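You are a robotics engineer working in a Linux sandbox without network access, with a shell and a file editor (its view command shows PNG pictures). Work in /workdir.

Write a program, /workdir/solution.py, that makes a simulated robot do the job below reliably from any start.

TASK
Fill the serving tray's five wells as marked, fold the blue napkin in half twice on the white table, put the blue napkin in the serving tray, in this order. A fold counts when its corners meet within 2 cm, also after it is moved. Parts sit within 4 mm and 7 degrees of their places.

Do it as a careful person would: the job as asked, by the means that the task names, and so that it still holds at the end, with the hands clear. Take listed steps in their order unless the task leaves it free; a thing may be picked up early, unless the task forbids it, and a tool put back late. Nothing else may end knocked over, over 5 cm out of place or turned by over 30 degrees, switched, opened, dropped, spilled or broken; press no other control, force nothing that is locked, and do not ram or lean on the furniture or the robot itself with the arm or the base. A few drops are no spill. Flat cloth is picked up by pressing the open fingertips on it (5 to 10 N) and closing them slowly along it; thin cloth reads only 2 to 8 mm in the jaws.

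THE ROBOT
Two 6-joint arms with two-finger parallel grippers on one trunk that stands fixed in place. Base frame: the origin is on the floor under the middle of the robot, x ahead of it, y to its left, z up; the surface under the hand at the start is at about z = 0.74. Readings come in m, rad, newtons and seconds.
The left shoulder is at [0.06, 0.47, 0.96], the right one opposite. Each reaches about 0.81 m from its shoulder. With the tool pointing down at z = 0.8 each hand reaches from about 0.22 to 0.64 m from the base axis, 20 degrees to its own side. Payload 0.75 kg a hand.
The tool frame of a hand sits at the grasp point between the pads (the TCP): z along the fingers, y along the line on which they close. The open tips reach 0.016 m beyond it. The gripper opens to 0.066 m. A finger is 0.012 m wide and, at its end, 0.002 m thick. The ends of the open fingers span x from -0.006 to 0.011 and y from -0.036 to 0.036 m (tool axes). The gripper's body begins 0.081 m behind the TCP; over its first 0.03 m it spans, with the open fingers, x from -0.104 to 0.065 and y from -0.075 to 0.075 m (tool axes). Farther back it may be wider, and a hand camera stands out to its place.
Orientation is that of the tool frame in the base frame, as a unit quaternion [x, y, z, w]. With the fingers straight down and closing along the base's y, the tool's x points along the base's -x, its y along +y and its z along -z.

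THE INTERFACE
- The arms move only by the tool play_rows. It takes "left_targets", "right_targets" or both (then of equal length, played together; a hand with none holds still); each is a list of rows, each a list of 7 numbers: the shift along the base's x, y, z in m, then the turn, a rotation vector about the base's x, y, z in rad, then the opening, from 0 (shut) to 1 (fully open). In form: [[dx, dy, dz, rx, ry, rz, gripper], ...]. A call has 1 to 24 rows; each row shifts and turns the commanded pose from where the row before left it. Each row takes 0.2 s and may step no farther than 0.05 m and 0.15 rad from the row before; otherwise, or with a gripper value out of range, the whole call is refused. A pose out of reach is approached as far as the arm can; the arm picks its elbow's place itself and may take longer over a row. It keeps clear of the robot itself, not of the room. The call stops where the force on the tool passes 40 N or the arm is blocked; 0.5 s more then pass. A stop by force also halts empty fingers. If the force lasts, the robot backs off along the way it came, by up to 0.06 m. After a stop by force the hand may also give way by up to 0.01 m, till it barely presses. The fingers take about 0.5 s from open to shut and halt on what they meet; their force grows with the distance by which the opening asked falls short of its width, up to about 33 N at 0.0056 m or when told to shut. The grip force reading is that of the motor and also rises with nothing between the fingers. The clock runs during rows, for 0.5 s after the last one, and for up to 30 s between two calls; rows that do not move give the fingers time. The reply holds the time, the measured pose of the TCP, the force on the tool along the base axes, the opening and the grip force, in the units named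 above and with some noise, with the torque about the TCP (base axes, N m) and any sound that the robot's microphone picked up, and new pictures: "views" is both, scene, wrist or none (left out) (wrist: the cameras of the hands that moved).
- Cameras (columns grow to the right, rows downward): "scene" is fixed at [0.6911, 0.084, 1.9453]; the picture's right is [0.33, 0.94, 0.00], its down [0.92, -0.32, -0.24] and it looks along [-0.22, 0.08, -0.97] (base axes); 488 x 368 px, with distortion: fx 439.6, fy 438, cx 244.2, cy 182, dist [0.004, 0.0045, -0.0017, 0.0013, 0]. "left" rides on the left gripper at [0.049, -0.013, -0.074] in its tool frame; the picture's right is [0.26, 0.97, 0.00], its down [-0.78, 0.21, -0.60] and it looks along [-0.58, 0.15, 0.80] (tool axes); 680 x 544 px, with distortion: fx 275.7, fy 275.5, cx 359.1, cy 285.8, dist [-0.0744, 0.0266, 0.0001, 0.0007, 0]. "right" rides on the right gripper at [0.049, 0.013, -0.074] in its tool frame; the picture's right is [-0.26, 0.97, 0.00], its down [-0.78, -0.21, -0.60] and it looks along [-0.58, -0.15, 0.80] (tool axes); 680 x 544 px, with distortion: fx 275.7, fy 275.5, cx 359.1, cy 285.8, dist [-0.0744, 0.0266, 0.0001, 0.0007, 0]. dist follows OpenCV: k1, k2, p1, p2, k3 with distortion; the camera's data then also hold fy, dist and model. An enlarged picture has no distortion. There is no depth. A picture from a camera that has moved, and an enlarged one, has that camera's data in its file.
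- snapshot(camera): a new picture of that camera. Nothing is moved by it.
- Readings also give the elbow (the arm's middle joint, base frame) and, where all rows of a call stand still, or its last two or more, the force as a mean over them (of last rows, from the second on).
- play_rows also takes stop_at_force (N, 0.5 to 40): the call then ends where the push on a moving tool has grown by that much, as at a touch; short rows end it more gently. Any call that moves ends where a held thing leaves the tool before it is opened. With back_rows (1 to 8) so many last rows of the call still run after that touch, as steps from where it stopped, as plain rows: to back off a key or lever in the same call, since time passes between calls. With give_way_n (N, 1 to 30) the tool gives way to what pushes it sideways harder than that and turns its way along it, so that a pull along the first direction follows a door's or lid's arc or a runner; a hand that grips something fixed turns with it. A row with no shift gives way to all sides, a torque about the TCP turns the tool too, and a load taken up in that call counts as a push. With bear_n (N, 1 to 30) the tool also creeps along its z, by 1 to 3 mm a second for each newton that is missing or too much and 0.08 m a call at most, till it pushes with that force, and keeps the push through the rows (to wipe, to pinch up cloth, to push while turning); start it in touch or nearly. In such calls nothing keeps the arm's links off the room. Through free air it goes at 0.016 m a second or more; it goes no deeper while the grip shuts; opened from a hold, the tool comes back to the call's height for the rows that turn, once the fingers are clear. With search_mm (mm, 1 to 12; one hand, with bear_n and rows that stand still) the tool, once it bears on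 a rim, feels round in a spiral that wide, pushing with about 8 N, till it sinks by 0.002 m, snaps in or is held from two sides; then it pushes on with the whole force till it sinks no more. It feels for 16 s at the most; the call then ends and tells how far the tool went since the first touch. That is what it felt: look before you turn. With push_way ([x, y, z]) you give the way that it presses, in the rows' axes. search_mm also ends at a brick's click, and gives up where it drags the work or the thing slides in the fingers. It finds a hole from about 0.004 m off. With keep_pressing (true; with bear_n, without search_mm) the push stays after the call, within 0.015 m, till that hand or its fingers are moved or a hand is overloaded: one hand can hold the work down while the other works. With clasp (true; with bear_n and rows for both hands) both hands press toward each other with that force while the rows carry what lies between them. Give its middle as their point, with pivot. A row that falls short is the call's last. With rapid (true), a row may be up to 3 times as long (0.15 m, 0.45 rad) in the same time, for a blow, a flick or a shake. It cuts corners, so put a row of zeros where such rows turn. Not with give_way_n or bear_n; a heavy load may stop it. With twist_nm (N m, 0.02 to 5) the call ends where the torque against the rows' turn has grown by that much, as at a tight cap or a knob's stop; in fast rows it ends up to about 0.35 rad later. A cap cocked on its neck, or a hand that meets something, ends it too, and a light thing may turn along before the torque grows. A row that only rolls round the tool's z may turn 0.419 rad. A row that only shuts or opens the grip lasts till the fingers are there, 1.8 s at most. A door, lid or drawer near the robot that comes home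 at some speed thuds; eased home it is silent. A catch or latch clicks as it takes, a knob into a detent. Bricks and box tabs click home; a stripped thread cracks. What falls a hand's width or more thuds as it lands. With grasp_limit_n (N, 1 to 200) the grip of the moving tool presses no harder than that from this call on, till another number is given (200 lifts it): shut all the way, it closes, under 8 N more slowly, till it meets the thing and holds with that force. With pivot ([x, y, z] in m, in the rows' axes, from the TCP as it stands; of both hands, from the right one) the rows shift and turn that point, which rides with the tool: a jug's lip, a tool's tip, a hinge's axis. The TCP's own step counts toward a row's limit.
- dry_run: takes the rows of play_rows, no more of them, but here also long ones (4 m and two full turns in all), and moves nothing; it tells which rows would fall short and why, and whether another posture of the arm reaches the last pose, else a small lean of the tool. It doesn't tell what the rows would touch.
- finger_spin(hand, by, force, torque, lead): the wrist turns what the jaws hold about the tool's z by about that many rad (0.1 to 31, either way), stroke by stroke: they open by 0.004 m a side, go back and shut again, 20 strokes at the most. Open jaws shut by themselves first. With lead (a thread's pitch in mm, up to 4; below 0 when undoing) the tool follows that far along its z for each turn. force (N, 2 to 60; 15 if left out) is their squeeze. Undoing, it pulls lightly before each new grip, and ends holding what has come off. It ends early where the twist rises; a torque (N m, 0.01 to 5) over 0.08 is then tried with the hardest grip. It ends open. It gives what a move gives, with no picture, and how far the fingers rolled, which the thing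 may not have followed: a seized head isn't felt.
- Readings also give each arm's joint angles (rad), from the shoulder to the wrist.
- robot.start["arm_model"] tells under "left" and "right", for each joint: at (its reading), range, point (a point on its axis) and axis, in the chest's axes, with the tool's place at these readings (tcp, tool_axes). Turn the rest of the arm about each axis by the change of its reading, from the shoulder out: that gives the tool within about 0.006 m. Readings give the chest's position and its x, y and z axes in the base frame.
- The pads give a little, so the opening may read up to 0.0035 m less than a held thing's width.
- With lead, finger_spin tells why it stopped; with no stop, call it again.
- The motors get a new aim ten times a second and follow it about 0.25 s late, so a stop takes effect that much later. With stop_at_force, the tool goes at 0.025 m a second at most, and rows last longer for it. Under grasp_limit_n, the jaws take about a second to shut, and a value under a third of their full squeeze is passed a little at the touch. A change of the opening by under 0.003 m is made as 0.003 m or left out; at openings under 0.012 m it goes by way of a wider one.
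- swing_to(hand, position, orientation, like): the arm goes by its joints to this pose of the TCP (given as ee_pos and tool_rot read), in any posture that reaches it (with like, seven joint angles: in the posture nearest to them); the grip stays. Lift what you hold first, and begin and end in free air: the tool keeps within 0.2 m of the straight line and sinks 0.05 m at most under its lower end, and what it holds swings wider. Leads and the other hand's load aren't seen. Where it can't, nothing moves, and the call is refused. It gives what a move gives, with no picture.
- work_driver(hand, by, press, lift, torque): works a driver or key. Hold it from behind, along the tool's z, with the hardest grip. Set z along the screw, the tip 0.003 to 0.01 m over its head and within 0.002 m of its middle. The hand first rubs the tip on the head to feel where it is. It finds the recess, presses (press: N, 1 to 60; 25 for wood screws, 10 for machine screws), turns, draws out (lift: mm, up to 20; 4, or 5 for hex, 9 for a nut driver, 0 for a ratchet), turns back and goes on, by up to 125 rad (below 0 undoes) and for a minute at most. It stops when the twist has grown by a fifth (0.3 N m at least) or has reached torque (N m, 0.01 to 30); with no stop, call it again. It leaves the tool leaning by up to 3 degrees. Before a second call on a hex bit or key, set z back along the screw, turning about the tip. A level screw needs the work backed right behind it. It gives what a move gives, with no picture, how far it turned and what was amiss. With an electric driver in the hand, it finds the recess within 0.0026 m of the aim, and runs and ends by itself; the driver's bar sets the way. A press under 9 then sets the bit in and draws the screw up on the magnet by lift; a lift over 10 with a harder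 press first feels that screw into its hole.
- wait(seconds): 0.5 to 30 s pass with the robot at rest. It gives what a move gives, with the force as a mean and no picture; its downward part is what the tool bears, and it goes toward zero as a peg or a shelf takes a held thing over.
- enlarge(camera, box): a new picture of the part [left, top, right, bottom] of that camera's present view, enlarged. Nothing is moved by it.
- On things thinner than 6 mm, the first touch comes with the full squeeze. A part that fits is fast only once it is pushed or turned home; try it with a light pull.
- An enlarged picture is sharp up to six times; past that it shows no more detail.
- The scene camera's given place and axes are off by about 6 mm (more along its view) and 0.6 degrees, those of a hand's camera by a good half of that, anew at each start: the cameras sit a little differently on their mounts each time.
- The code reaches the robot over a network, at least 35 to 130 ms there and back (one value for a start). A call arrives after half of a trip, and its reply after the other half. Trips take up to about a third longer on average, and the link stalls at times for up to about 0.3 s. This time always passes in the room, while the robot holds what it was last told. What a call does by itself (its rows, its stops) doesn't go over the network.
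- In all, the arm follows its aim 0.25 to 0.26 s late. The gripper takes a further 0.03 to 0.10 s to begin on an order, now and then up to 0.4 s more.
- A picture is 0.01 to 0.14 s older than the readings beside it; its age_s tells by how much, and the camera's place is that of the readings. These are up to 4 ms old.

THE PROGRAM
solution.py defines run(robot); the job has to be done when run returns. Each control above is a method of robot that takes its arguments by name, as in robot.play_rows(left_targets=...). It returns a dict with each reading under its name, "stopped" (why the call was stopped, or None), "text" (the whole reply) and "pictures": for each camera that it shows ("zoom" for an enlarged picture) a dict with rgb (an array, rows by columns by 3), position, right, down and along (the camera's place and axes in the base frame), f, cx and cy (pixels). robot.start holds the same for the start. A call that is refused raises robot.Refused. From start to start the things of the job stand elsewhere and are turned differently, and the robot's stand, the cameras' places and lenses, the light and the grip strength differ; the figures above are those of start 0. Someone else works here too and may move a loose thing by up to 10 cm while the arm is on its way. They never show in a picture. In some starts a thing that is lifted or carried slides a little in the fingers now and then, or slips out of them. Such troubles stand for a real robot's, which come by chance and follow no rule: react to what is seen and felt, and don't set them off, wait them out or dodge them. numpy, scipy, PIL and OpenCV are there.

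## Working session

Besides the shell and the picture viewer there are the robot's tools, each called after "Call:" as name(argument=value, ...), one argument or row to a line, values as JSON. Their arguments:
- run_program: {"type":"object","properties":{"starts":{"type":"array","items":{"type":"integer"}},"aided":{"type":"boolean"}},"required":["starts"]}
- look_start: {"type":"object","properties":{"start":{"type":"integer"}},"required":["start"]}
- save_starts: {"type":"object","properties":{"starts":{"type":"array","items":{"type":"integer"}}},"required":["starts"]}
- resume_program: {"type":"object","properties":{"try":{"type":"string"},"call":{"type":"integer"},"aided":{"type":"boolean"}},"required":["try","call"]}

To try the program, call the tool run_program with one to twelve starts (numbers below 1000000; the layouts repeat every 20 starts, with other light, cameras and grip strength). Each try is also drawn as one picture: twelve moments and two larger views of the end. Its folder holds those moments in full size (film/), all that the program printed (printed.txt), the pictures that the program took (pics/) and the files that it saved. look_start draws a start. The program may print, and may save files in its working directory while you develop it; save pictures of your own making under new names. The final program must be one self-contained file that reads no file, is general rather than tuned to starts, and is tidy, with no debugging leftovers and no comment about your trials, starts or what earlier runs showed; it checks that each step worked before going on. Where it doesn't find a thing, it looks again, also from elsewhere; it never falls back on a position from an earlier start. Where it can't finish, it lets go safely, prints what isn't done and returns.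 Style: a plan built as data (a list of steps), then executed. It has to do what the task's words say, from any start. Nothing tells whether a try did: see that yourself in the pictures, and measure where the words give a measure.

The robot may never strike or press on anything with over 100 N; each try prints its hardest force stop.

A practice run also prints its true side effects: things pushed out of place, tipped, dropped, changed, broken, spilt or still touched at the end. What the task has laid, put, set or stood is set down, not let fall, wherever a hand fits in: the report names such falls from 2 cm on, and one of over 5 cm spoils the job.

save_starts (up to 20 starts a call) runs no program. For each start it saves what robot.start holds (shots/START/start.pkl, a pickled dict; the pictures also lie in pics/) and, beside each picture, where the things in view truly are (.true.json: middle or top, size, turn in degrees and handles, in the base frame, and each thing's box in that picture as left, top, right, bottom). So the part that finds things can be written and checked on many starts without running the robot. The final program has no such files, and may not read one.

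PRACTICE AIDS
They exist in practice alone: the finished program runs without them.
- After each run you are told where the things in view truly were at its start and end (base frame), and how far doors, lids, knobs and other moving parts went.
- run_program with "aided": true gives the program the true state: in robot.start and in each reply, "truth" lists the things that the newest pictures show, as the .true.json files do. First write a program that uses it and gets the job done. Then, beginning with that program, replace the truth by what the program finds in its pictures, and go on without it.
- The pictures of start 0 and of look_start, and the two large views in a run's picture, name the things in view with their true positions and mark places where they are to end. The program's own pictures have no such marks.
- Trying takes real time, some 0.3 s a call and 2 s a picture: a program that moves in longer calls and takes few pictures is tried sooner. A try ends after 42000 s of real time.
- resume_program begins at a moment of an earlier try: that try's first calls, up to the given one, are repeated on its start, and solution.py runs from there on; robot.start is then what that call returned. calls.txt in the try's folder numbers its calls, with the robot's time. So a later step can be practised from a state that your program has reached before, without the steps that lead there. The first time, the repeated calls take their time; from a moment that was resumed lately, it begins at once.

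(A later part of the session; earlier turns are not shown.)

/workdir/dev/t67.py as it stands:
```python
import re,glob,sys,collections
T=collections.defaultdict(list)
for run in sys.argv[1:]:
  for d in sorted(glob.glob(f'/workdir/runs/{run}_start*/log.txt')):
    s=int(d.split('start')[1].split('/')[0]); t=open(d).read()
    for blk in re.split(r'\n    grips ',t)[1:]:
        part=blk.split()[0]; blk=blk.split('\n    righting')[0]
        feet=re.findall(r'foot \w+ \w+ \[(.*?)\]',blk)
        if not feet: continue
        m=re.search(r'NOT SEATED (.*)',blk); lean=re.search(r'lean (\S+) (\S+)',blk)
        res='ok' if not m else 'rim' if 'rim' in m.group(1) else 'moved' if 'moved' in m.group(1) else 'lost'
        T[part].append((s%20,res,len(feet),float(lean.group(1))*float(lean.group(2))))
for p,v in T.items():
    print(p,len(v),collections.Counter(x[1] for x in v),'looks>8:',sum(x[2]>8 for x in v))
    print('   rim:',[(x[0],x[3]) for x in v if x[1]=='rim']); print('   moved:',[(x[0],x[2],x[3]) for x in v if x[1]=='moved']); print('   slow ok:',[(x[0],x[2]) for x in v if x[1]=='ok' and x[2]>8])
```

Call:
run_program(
  starts=[73,70,76,83,72,64,67,62,74,78,69,81],
  aided=true,
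)

```text
start 73: the program ran to its end; ended at 177 s after 103 calls; force stops 0; side effects: none; picture: runs/053_start73/film.png
truly, at the start (base frame, m): serving tray middle [0.611, 0.399, 0.756], turned 2.0 degrees; juice glass middle [0.696, 0.392, 0.786], turned 2.0 degrees; green dip pot middle [0.655, 0.296, 0.769], turned 2.0 degrees; yellow butter pot middle [0.555, 0.292, 0.767], turned 2.0 degrees; white salt shaker middle [0.516, 0.385, 0.773], turned 2.0 degrees; black pepper shaker middle [0.601, 0.388, 0.773], turned 2.0 degrees; blue napkin middle [0.434, -0.015, 0.74], its own corners [[0.254, 0.178, 0.741], [0.245, -0.185, 0.741], [0.605, -0.201, 0.741], [0.614, 0.162, 0.741]], 100% lying open; white table top [0.52, 0.18, 0.74], turned -90.0 degrees; serving tray top [0.612, 0.357, 0.746], turned 2.0 degrees; red screw cap middle [0.28, -0.378, 0.757], turned 0.0 degrees; white dripper middle [0.355, -0.403, 0.76], turned 0.0 degrees
truly, at the end (base frame, m): serving tray middle [0.611, 0.399, 0.756], turned 2.0 degrees; juice glass middle [0.493, 0.523, 0.798], turned 14.0 degrees; green dip pot middle [0.562, 0.526, 0.781], turned 43.0 degrees; yellow butter pot middle [0.625, 0.528, 0.779], turned 26.0 degrees; white salt shaker middle [0.678, 0.528, 0.785], turned 27.0 degrees; black pepper shaker middle [0.726, 0.532, 0.785], turned 15.0 degrees; blue napkin middle [0.434, -0.015, 0.74], its own corners [[0.254, 0.178, 0.741], [0.245, -0.185, 0.741], [0.605, -0.201, 0.741], [0.614, 0.162, 0.741]], 100% lying open; white table top [0.52, 0.18, 0.74], turned -90.0 degrees; serving tray top [0.612, 0.357, 0.746], turned 2.0 degrees; blue screw cap middle [0.28, -0.508, 0.757], turned 0.0 degrees; yellow screw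 cap middle [0.28, -0.443, 0.757], turned 0.0 degrees; green screw cap middle [0.28, -0.573, 0.757], turned 0.0 degrees; white dripper middle [0.355, -0.499, 0.76], turned 0.0 degrees; white dripper middle [0.355, -0.547, 0.76], turned 0.0 degrees; white dripper middle [0.355, -0.451, 0.76], turned 0.0 degrees; red screw cap middle [0.28, -0.378, 0.757], turned 0.0 degrees

start 70: the program ran to its end; ended at 211 s after 123 calls; force stops 0; side effects: none; picture: runs/053_start70/film.png
truly, at the start (base frame, m): serving tray middle [0.608, 0.373, 0.756], turned -12.0 degrees; juice glass middle [0.69, 0.347, 0.786], turned -12.0 degrees; green dip pot middle [0.627, 0.263, 0.769], turned -12.0 degrees; yellow butter pot middle [0.529, 0.283, 0.767], turned -12.0 degrees; white salt shaker middle [0.513, 0.383, 0.773], turned -12.0 degrees; black pepper shaker middle [0.597, 0.366, 0.773], turned -12.0 degrees; blue napkin middle [0.506, -0.069, 0.74], its own corners [[0.336, 0.132, 0.741], [0.309, -0.229, 0.741], [0.667, -0.263, 0.741], [0.695, 0.099, 0.741]], 100% lying open; white table top [0.57, 0.13, 0.74], turned -90.0 degrees; serving tray top [0.6, 0.333, 0.746], turned -12.0 degrees
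truly, at the end (base frame, m): serving tray middle [0.602, 0.372, 0.756], turned -10.0 degrees; juice glass middle [0.514, 0.519, 0.798], turned 2.0 degrees; green dip pot middle [0.583, 0.505, 0.781], turned 8.0 degrees; yellow butter pot middle [0.645, 0.495, 0.779], turned 96.0 degrees; white salt shaker middle [0.696, 0.485, 0.785], turned 31.0 degrees; black pepper shaker middle [0.744, 0.475, 0.785], turned 36.0 degrees; blue napkin middle [0.506, -0.069, 0.74], its own corners [[0.336, 0.132, 0.741], [0.309, -0.229, 0.741], [0.667, -0.263, 0.741], [0.695, 0.099, 0.741]], 100% lying open; white table top [0.57, 0.13, 0.74], turned -90.0 degrees; serving tray top [0.595, 0.332, 0.746], turned -10.0 degrees; yellow screw cap middle [0.33, -0.493, 0.757], turned 0.0 degrees; blue screw cap middle [0.33, -0.558, 0.757], turned 0.0 degrees; red screw cap middle [0.33, -0.428, 0.757], turned 0.0 degrees; green screw cap middle [0.33, -0.623, 0.757], turned 0.0 degrees; white dripper middle [0.405, -0.501, 0.76], turned 0.0 degrees; white dripper middle [0.405, -0.453, 0.76], turned 0.0 degrees; white dripper middle [0.405, -0.549, 0.76], turned 0.0 degrees
Trying again: the pepper shaker is caught on the rim.

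start 76: the program ran to its end; ended at 413 s after 222 calls; force stops 0; side effects: none; picture: runs/053_start76/film.png
truly, at the start (base frame, m): serving tray middle [0.528, 0.376, 0.756], turned -81.0 degrees; juice glass middle [0.53, 0.291, 0.786], turned -81.0 degrees; green dip pot middle [0.43, 0.321, 0.769], turned -81.0 degrees; yellow butter pot middle [0.415, 0.42, 0.767], turned -81.0 degrees; white salt shaker middle [0.504, 0.469, 0.773], turned -81.0 degrees; black pepper shaker middle [0.516, 0.385, 0.773], turned -81.0 degrees; blue napkin middle [0.451, -0.076, 0.74], its own corners [[0.287, 0.13, 0.741], [0.25, -0.231, 0.741], [0.607, -0.275, 0.741], [0.644, 0.086, 0.741]], 100% lying open; white table top [0.52, 0.13, 0.74], turned -90.0 degrees; serving tray top [0.487, 0.37, 0.746], turned -81.0 degrees
truly, at the end (base frame, m): serving tray middle [0.53, 0.378, 0.756], turned -82.0 degrees; juice glass middle [0.64, 0.507, 0.798], turned -92.0 degrees; green dip pot middle [0.651, 0.438, 0.781], turned -83.0 degrees; yellow butter pot middle [0.658, 0.375, 0.779], turned 54.0 degrees; white salt shaker middle [0.665, 0.324, 0.785], turned -127.0 degrees; black pepper shaker middle [0.673, 0.276, 0.785], turned -60.0 degrees; blue napkin middle [0.451, -0.076, 0.74], its own corners [[0.287, 0.13, 0.741], [0.25, -0.231, 0.741], [0.607, -0.275, 0.741], [0.644, 0.086, 0.741]], 100% lying open; white table top [0.52, 0.13, 0.74], turned -90.0 degrees; serving tray top [0.488, 0.372, 0.746], turned -82.0 degrees; yellow screw cap middle [0.28, -0.493, 0.757], turned 0.0 degrees; blue screw cap middle [0.28, -0.558, 0.757], turned 0.0 degrees; red screw cap middle [0.28, -0.428, 0.757], turned 0.0 degrees; white dripper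 middle [0.355, -0.501, 0.76], turned 0.0 degrees; white dripper middle [0.355, -0.453, 0.76], turned 0.0 degrees; white dripper middle [0.355, -0.549, 0.76], turned 0.0 degrees; green screw cap middle [0.28, -0.623, 0.757], turned 0.0 degrees
Trying again: the pepper shaker is caught on the rim.
Trying again: the juice glass or the tray has moved.
Trying again: the juice glass is caught on the rim.
Trying again: the juice glass is caught on the rim.

start 83: the program ran to its end; ended at 316 s after 174 calls; force stops 0; side effects: none; picture: runs/053_start83/film.png
truly, at the start (base frame, m): serving tray middle [0.558, 0.372, 0.756], turned -77.0 degrees; juice glass middle [0.567, 0.287, 0.786], turned -77.0 degrees; green dip pot middle [0.464, 0.31, 0.769], turned -77.0 degrees; yellow butter pot middle [0.442, 0.408, 0.767], turned -77.0 degrees; white salt shaker middle [0.527, 0.463, 0.773], turned -77.0 degrees; black pepper shaker middle [0.546, 0.38, 0.773], turned -77.0 degrees; blue napkin middle [0.495, -0.02, 0.74], its own corners [[0.311, 0.169, 0.741], [0.309, -0.194, 0.741], [0.67, -0.203, 0.741], [0.672, 0.161, 0.741]], 100% lying open; white table top [0.57, 0.13, 0.74], turned -90.0 degrees; serving tray top [0.517, 0.363, 0.746], turned -77.0 degrees
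truly, at the end (base frame, m): serving tray middle [0.558, 0.372, 0.756], turned -77.0 degrees; juice glass middle [0.657, 0.51, 0.798], turned -53.0 degrees; green dip pot middle [0.674, 0.443, 0.781], turned 55.0 degrees; yellow butter pot middle [0.686, 0.381, 0.779], turned 56.0 degrees; white salt shaker middle [0.7, 0.329, 0.785], turned -144.0 degrees; black pepper shaker middle [0.709, 0.283, 0.785], turned -83.0 degrees; blue napkin middle [0.495, -0.02, 0.74], its own corners [[0.311, 0.169, 0.741], [0.309, -0.194, 0.741], [0.67, -0.203, 0.741], [0.672, 0.161, 0.741]], 100% lying open; white table top [0.57, 0.13, 0.74], turned -90.0 degrees; serving tray top [0.517, 0.363, 0.746], turned -77.0 degrees; yellow screw cap middle [0.33, -0.493, 0.757], turned 0.0 degrees; blue screw cap middle [0.33, -0.558, 0.757], turned 0.0 degrees; red screw cap middle [0.33, -0.428, 0.757], turned 0.0 degrees; green screw cap middle [0.33, -0.623, 0.757], turned 0.0 degrees; white dripper middle [0.405, -0.501, 0.76], turned 0.0 degrees; white dripper middle [0.405, -0.549, 0.76], turned 0.0 degrees; white dripper middle [0.405, -0.453, 0.76], turned 0.0 degrees
Trying again: the salt shaker is caught on the rim.
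Trying again: the salt shaker is caught on the rim.

start 72: the program ran to its end; ended at 206 s after 120 calls; force stops 0; side effects: none; picture: runs/053_start72/film.png
truly, at the start (base frame, m): serving tray middle [0.477, 0.351, 0.756], turned -92.0 degrees; juice glass middle [0.464, 0.266, 0.786], turned -92.0 degrees; green dip pot middle [0.37, 0.315, 0.769], turned -92.0 degrees; yellow butter pot middle [0.374, 0.415, 0.767], turned -92.0 degrees; white salt shaker middle [0.47, 0.446, 0.773], turned -92.0 degrees; black pepper shaker middle [0.467, 0.361, 0.773], turned -92.0 degrees; blue napkin middle [0.453, -0.127, 0.74], its own corners [[0.232, 0.016, 0.741], [0.311, -0.338, 0.741], [0.664, -0.266, 0.741], [0.585, 0.088, 0.741]], 100% lying open; white table top [0.52, 0.08, 0.74], turned -90.0 degrees; serving tray top [0.435, 0.353, 0.746], turned -92.0 degrees
truly, at the end (base frame, m): serving tray middle [0.477, 0.351, 0.756], turned -92.0 degrees; juice glass middle [0.608, 0.458, 0.798], turned -67.0 degrees; green dip pot middle [0.605, 0.389, 0.781], turned -92.0 degrees; yellow butter pot middle [0.604, 0.325, 0.779], turned -94.0 degrees; white salt shaker middle [0.6, 0.274, 0.785], turned -104.0 degrees; black pepper shaker middle [0.6, 0.224, 0.785], turned -105.0 degrees; blue napkin middle [0.453, -0.127, 0.74], its own corners [[0.232, 0.016, 0.741], [0.311, -0.338, 0.741], [0.664, -0.266, 0.741], [0.585, 0.088, 0.741]], 100% lying open; white table top [0.52, 0.08, 0.74], turned -90.0 degrees; serving tray top [0.435, 0.353, 0.746], turned -92.0 degrees; red screw cap middle [0.28, -0.478, 0.757], turned 0.0 degrees; yellow screw cap middle [0.28, -0.543, 0.757], turned 0.0 degrees; white dripper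 middle [0.355, -0.503, 0.76], turned 0.0 degrees; blue screw cap middle [0.28, -0.608, 0.757], turned 0.0 degrees; white dripper middle [0.355, -0.551, 0.76], turned 0.0 degrees; white dripper middle [0.355, -0.599, 0.76], turned 0.0 degrees; dripper stand middle [0.355, -0.575, 0.748], turned -90.0 degrees
Trying again: the pepper shaker or the tray has moved.

start 64: the program ran to its end; ended at 182 s after 106 calls; force stops 0; side effects: none; picture: runs/053_start64/film.png
truly, at the start (base frame, m): serving tray middle [0.465, 0.354, 0.756], turned -94.0 degrees; juice glass middle [0.45, 0.27, 0.786], turned -94.0 degrees; green dip pot middle [0.358, 0.321, 0.769], turned -94.0 degrees; yellow butter pot middle [0.364, 0.421, 0.767], turned -94.0 degrees; white salt shaker middle [0.461, 0.45, 0.773], turned -94.0 degrees; black pepper shaker middle [0.456, 0.365, 0.773], turned -94.0 degrees; blue napkin middle [0.477, -0.009, 0.74], its own corners [[0.269, 0.152, 0.741], [0.318, -0.206, 0.741], [0.675, -0.165, 0.741], [0.626, 0.194, 0.741]], 100% lying open; white table top [0.57, 0.13, 0.74], turned -90.0 degrees; serving tray top [0.424, 0.357, 0.746], turned -94.0 degrees
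truly, at the end (base frame, m): serving tray middle [0.465, 0.354, 0.756], turned -94.0 degrees; juice glass middle [0.599, 0.458, 0.798], turned -71.0 degrees; green dip pot middle [0.594, 0.389, 0.781], turned -94.0 degrees; yellow butter pot middle [0.593, 0.326, 0.779], turned -93.0 degrees; white salt shaker middle [0.589, 0.273, 0.785], turned -91.0 degrees; black pepper shaker middle [0.583, 0.226, 0.785], turned -118.0 degrees; blue napkin middle [0.477, -0.009, 0.74], its own corners [[0.269, 0.152, 0.741], [0.318, -0.206, 0.741], [0.675, -0.165, 0.741], [0.626, 0.194, 0.741]], 100% lying open; white table top [0.57, 0.13, 0.74], turned -90.0 degrees; serving tray top [0.424, 0.357, 0.746], turned -94.0 degrees; yellow screw cap middle [0.33, -0.493, 0.757], turned 0.0 degrees; blue screw cap middle [0.33, -0.558, 0.757], turned 0.0 degrees; red screw cap middle [0.33, -0.428, 0.757], turned 0.0 degrees; green screw cap middle [0.33, -0.623, 0.757], turned 0.0 degrees; white dripper middle [0.405, -0.501, 0.76], turned 0.0 degrees; white dripper middle [0.405, -0.453, 0.76], turned 0.0 degrees; white dripper middle [0.405, -0.549, 0.76], turned 0.0 degrees

start 67: the program ran to its end; ended at 164 s after 83 calls; force stops 0; side effects: none; picture: runs/053_start67/film.png
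truly, at the start (base frame, m): serving tray middle [0.461, 0.385, 0.756], turned 177.0 degrees; juice glass middle [0.377, 0.399, 0.786], turned 177.0 degrees; green dip pot middle [0.427, 0.492, 0.769], turned 177.0 degrees; yellow butter pot middle [0.526, 0.487, 0.767], turned 177.0 degrees; white salt shaker middle [0.557, 0.39, 0.773], turned 177.0 degrees; black pepper shaker middle [0.472, 0.394, 0.773], turned 177.0 degrees; blue napkin middle [0.481, -0.078, 0.74], its own corners [[0.306, 0.119, 0.741], [0.288, -0.244, 0.741], [0.647, -0.268, 0.741], [0.665, 0.094, 0.741]], 100% lying open; white table top [0.57, 0.13, 0.74], turned -90.0 degrees; serving tray top [0.463, 0.426, 0.746], turned 177.0 degrees
truly, at the end (base frame, m): serving tray middle [0.461, 0.385, 0.756], turned 177.0 degrees; juice glass middle [0.565, 0.251, 0.798], turned 178.0 degrees; green dip pot middle [0.496, 0.255, 0.781], turned 142.0 degrees; yellow butter pot middle [0.434, 0.258, 0.779], turned 152.0 degrees; white salt shaker middle [0.381, 0.261, 0.785], turned 152.0 degrees; black pepper shaker middle [0.333, 0.263, 0.785], turned 165.0 degrees; blue napkin middle [0.481, -0.078, 0.74], its own corners [[0.306, 0.119, 0.741], [0.288, -0.244, 0.741], [0.647, -0.268, 0.741], [0.665, 0.094, 0.741]], 100% lying open; white table top [0.57, 0.13, 0.74], turned -90.0 degrees; serving tray top [0.463, 0.426, 0.746], turned 177.0 degrees; yellow screw cap middle [0.33, -0.493, 0.757], turned 0.0 degrees; blue screw cap middle [0.33, -0.558, 0.757], turned 0.0 degrees; red screw cap middle [0.33, -0.428, 0.757], turned 0.0 degrees; green screw cap middle [0.33, -0.623, 0.757], turned 0.0 degrees; white dripper middle [0.405, -0.501, 0.76], turned 0.0 degrees; white dripper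 middle [0.405, -0.549, 0.76], turned 0.0 degrees; white dripper middle [0.405, -0.453, 0.76], turned 0.0 degrees

start 62: the program ran to its end; ended at 333 s after 192 calls; force stops 0; side effects: none; picture: runs/053_start62/film.png
truly, at the start (base frame, m): serving tray middle [0.565, 0.343, 0.756], turned -88.0 degrees; juice glass middle [0.557, 0.258, 0.786], turned -88.0 degrees; green dip pot middle [0.461, 0.3, 0.769], turned -88.0 degrees; yellow butter pot middle [0.458, 0.4, 0.767], turned -88.0 degrees; white salt shaker middle [0.552, 0.438, 0.773], turned -88.0 degrees; black pepper shaker middle [0.554, 0.353, 0.773], turned -88.0 degrees; blue napkin middle [0.442, -0.074, 0.74], its own corners [[0.27, 0.125, 0.741], [0.247, -0.237, 0.741], [0.606, -0.266, 0.741], [0.628, 0.096, 0.741]], 100% lying open; white table top [0.52, 0.13, 0.74], turned -90.0 degrees; serving tray top [0.523, 0.342, 0.746], turned -88.0 degrees
truly, at the end (base frame, m): serving tray middle [0.565, 0.343, 0.756], turned -88.0 degrees; juice glass middle [0.689, 0.46, 0.798], turned -79.0 degrees; green dip pot middle [0.69, 0.39, 0.781], turned -32.0 degrees; yellow butter pot middle [0.693, 0.328, 0.779], turned -157.0 degrees; white salt shaker middle [0.693, 0.274, 0.785], turned -117.0 degrees; black pepper shaker middle [0.695, 0.227, 0.785], turned -109.0 degrees; blue napkin middle [0.442, -0.074, 0.74], its own corners [[0.27, 0.125, 0.741], [0.247, -0.237, 0.741], [0.606, -0.266, 0.741], [0.628, 0.096, 0.741]], 100% lying open; white table top [0.52, 0.13, 0.74], turned -90.0 degrees; serving tray top [0.523, 0.342, 0.746], turned -88.0 degrees; yellow screw cap middle [0.28, -0.493, 0.757], turned 0.0 degrees; blue screw cap middle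 [0.28, -0.558, 0.757], turned 0.0 degrees; red screw cap middle [0.28, -0.428, 0.757], turned 0.0 degrees; white dripper middle [0.355, -0.501, 0.76], turned 0.0 degrees; white dripper middle [0.355, -0.453, 0.76], turned 0.0 degrees; white dripper middle [0.355, -0.549, 0.76], turned 0.0 degrees; green screw cap middle [0.28, -0.623, 0.757], turned 0.0 degrees
Trying again: the pepper shaker is caught on the rim.
Trying again: the pepper shaker is caught on the rim.

start 74: the program ran to its end; ended at 223 s after 114 calls; force stops 0; side effects: none; picture: runs/053_start74/film.png
truly, at the start (base frame, m): serving tray middle [0.528, 0.38, 0.756], turned -174.0 degrees; juice glass middle [0.442, 0.38, 0.786], turned -174.0 degrees; green dip pot middle [0.476, 0.48, 0.769], turned -174.0 degrees; yellow butter pot middle [0.576, 0.491, 0.767], turned -174.0 degrees; white salt shaker middle [0.621, 0.4, 0.773], turned -174.0 degrees; black pepper shaker middle [0.537, 0.391, 0.773], turned -174.0 degrees; blue napkin middle [0.434, -0.046, 0.74], its own corners [[0.232, 0.123, 0.741], [0.268, -0.239, 0.741], [0.627, -0.209, 0.741], [0.59, 0.152, 0.741]], 100% lying open; white table top [0.52, 0.13, 0.74], turned -90.0 degrees; serving tray top [0.523, 0.421, 0.746], turned -174.0 degrees
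truly, at the end (base frame, m): serving tray middle [0.526, 0.381, 0.756], turned -174.0 degrees; juice glass middle [0.65, 0.265, 0.798], turned -171.0 degrees; green dip pot middle [0.583, 0.258, 0.781], turned 139.0 degrees; yellow butter pot middle [0.52, 0.252, 0.779], turned 161.0 degrees; white salt shaker middle [0.466, 0.246, 0.785], turned 160.0 degrees; black pepper shaker middle [0.419, 0.241, 0.785], turned 161.0 degrees; blue napkin middle [0.434, -0.046, 0.74], its own corners [[0.232, 0.123, 0.741], [0.268, -0.239, 0.741], [0.627, -0.209, 0.741], [0.59, 0.152, 0.741]], 100% lying open; white table top [0.52, 0.13, 0.74], turned -90.0 degrees; serving tray top [0.522, 0.422, 0.746], turned -174.0 degrees; yellow screw cap middle [0.28, -0.493, 0.757], turned 0.0 degrees; blue screw cap middle [0.28, -0.558, 0.757], turned 0.0 degrees; red screw cap middle [0.28, -0.428, 0.757], turned 0.0 degrees; white dripper middle [0.355, -0.501, 0.76], turned 0.0 degrees; white dripper middle [0.355, -0.453, 0.76], turned 0.0 degrees; white dripper middle [0.355, -0.549, 0.76], turned 0.0 degrees; green screw cap middle [0.28, -0.623, 0.757], turned 0.0 degrees
Trying again: the salt shaker or the tray has moved.

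start 78: the program ran to its end; ended at 143 s after 72 calls; force stops 0; side effects: none; picture: runs/053_start78/film.png
truly, at the start (base frame, m): serving tray middle [0.462, 0.382, 0.756], turned -13.0 degrees; juice glass middle [0.543, 0.354, 0.786], turned -13.0 degrees; green dip pot middle [0.478, 0.271, 0.769], turned -13.0 degrees; yellow butter pot middle [0.381, 0.293, 0.767], turned -13.0 degrees; white salt shaker middle [0.367, 0.393, 0.773], turned -13.0 degrees; black pepper shaker middle [0.45, 0.374, 0.773], turned -13.0 degrees; blue napkin middle [0.491, -0.081, 0.74], its own corners [[0.293, 0.093, 0.741], [0.32, -0.269, 0.741], [0.679, -0.249, 0.741], [0.652, 0.113, 0.741]], 100% lying open; white table top [0.57, 0.13, 0.74], turned -90.0 degrees; serving tray top [0.453, 0.342, 0.746], turned -13.0 degrees
truly, at the end (base frame, m): serving tray middle [0.462, 0.382, 0.756], turned -13.0 degrees; juice glass middle [0.379, 0.532, 0.798], turned 11.0 degrees; green dip pot middle [0.448, 0.517, 0.781], turned 48.0 degrees; yellow butter pot middle [0.51, 0.503, 0.779], turned 23.0 degrees; white salt shaker middle [0.559, 0.491, 0.785], turned 0.0 degrees; black pepper shaker middle [0.606, 0.481, 0.785], turned 1.0 degrees; blue napkin middle [0.491, -0.081, 0.74], its own corners [[0.293, 0.093, 0.741], [0.32, -0.269, 0.741], [0.679, -0.249, 0.741], [0.652, 0.113, 0.741]], 100% lying open; white table top [0.57, 0.13, 0.74], turned -90.0 degrees; serving tray top [0.453, 0.342, 0.746], turned -13.0 degrees; yellow screw cap middle [0.33, -0.493, 0.757], turned 0.0 degrees; blue screw cap middle [0.33, -0.558, 0.757], turned 0.0 degrees; red screw cap middle [0.33, -0.428, 0.757], turned 0.0 degrees; green screw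 cap middle [0.33, -0.623, 0.757], turned 0.0 degrees; white dripper middle [0.405, -0.501, 0.76], turned 0.0 degrees; white dripper middle [0.405, -0.549, 0.76], turned 0.0 degrees; white dripper middle [0.405, -0.453, 0.76], turned 0.0 degrees

start 69: the program ran to its end; ended at 159 s after 94 calls; force stops 0; side effects: none; picture: runs/053_start69/film.png
truly, at the start (base frame, m): serving tray middle [0.446, 0.347, 0.756], turned -91.0 degrees; juice glass middle [0.434, 0.262, 0.786], turned -91.0 degrees; green dip pot middle [0.34, 0.309, 0.769], turned -91.0 degrees; yellow butter pot middle [0.342, 0.409, 0.767], turned -91.0 degrees; white salt shaker middle [0.438, 0.442, 0.773], turned -91.0 degrees; black pepper shaker middle [0.436, 0.357, 0.773], turned -91.0 degrees; blue napkin middle [0.462, -0.107, 0.74], its own corners [[0.293, 0.095, 0.741], [0.264, -0.267, 0.741], [0.623, -0.302, 0.741], [0.651, 0.06, 0.741]], 100% lying open; white table top [0.52, 0.08, 0.74], turned -90.0 degrees; serving tray top [0.405, 0.348, 0.746], turned -91.0 degrees
truly, at the end (base frame, m): serving tray middle [0.446, 0.347, 0.756], turned -91.0 degrees; juice glass middle [0.575, 0.456, 0.798], turned -67.0 degrees; green dip pot middle [0.575, 0.387, 0.781], turned -125.0 degrees; yellow butter pot middle [0.573, 0.324, 0.779], turned -90.0 degrees; white salt shaker middle [0.572, 0.272, 0.785], turned -103.0 degrees; black pepper shaker middle [0.57, 0.224, 0.785], turned -90.0 degrees; blue napkin middle [0.462, -0.107, 0.74], its own corners [[0.293, 0.095, 0.741], [0.264, -0.267, 0.741], [0.623, -0.302, 0.741], [0.651, 0.06, 0.741]], 100% lying open; white table top [0.52, 0.08, 0.74], turned -90.0 degrees; serving tray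 top [0.404, 0.348, 0.746], turned -91.0 degrees; red screw cap middle [0.28, -0.478, 0.757], turned 0.0 degrees; yellow screw cap middle [0.28, -0.543, 0.757], turned 0.0 degrees; blue screw cap middle [0.28, -0.608, 0.757], turned 0.0 degrees; white dripper middle [0.355, -0.503, 0.76], turned 0.0 degrees; white dripper middle [0.355, -0.551, 0.76], turned 0.0 degrees; white dripper middle [0.355, -0.599, 0.76], turned 0.0 degrees; dripper stand middle [0.355, -0.575, 0.748], turned -90.0 degrees

start 81: the program ran to its end; ended at 169 s after 86 calls; force stops 0; side effects: none; picture: runs/053_start81/film.png
truly, at the start (base frame, m): serving tray middle [0.503, 0.396, 0.756], turned -98.0 degrees; juice glass middle [0.481, 0.313, 0.786], turned -98.0 degrees; green dip pot middle [0.393, 0.371, 0.769], turned -98.0 degrees; yellow butter pot middle [0.407, 0.47, 0.767], turned -98.0 degrees; white salt shaker middle [0.506, 0.492, 0.773], turned -98.0 degrees; black pepper shaker middle [0.494, 0.407, 0.773], turned -98.0 degrees; blue napkin middle [0.485, -0.081, 0.74], its own corners [[0.329, 0.131, 0.741], [0.28, -0.227, 0.741], [0.633, -0.286, 0.741], [0.685, 0.074, 0.741]], 100% lying open; white table top [0.52, 0.13, 0.74], turned -90.0 degrees; serving tray top [0.462, 0.402, 0.746], turned -98.0 degrees
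truly, at the end (base frame, m): serving tray middle [0.503, 0.396, 0.756], turned -98.0 degrees; juice glass middle [0.644, 0.489, 0.798], turned -89.0 degrees; green dip pot middle [0.634, 0.421, 0.781], turned -101.0 degrees; yellow butter pot middle [0.626, 0.358, 0.779], turned -89.0 degrees; white salt shaker middle [0.619, 0.305, 0.785], turned -108.0 degrees; black pepper shaker middle [0.613, 0.259, 0.785], turned -122.0 degrees; blue napkin middle [0.485, -0.081, 0.74], its own corners [[0.329, 0.131, 0.741], [0.28, -0.227, 0.741], [0.633, -0.286, 0.741], [0.685, 0.074, 0.741]], 100% lying open; white table top [0.52, 0.13, 0.74], turned -90.0 degrees; serving tray top [0.462, 0.402, 0.746], turned -98.0 degrees; yellow screw cap middle [0.28, -0.493, 0.757], turned 0.0 degrees; blue screw cap middle [0.28, -0.558, 0.757], turned 0.0 degrees; red screw cap middle [0.28, -0.428, 0.757], turned 0.0 degrees; white dripper middle [0.355, -0.501, 0.76], turned 0.0 degrees; white dripper middle [0.355, -0.453, 0.76], turned 0.0 degrees; white dripper middle [0.355, -0.549, 0.76], turned 0.0 degrees; green screw cap middle [0.28, -0.623, 0.757], turned 0.0 degrees
```

```bash
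cd /workdir && wc -l src/*.py && python3 dev/t67.py 053 2>&1 | tail -30
```

```text
   252 src/a_geom.py
   428 src/b_arm.py
   165 src/c_cloth_see.py
   337 src/d_tray_see.py
   533 src/e_fill.py
   406 src/f_fold.py
   103 src/g_carry.py
   111 src/z_dev.py
  2335 total
butter 12 Counter({'ok': 12}) looks>8: 6
   rim: []
   moved: []
   slow ok: [(4, 23), (7, 13), (9, 15), (12, 12), (13, 16), (16, 16)]
dip 12 Counter({'ok': 12}) looks>8: 7
   rim: []
   moved: []
   slow ok: [(4, 13), (9, 14), (10, 12), (12, 16), (13, 9), (14, 9), (3, 9)]
salt 15 Counter({'ok': 12, 'rim': 2, 'moved': 1}) looks>8: 12
   rim: [(3, -38.0), (3, -33.0)]
   moved: [(14, 4, 8.0)]
   slow ok: [(2, 15), (4, 9), (7, 9), (9, 9), (12, 12), (13, 21), (14, 12), (16, 9), (1, 13), (3, 18)]
pepper 16 Counter({'ok': 12, 'rim': 4}) looks>8: 9
   rim: [(2, -43.0), (2, -33.0), (10, -38.0), (16, -43.0)]
   moved: []
   slow ok: [(2, 16), (10, 13), (12, 9), (14, 9), (16, 9)]
juice 14 Counter({'ok': 12, 'rim': 2}) looks>8: 12
   rim: [(16, -16.0), (16, 16.0)]
   moved: []
   slow ok: [(2, 20), (4, 16), (7, 9), (10, 9), (12, 14), (13, 9), (14, 14), (16, 9), (1, 12), (3, 16)]
```

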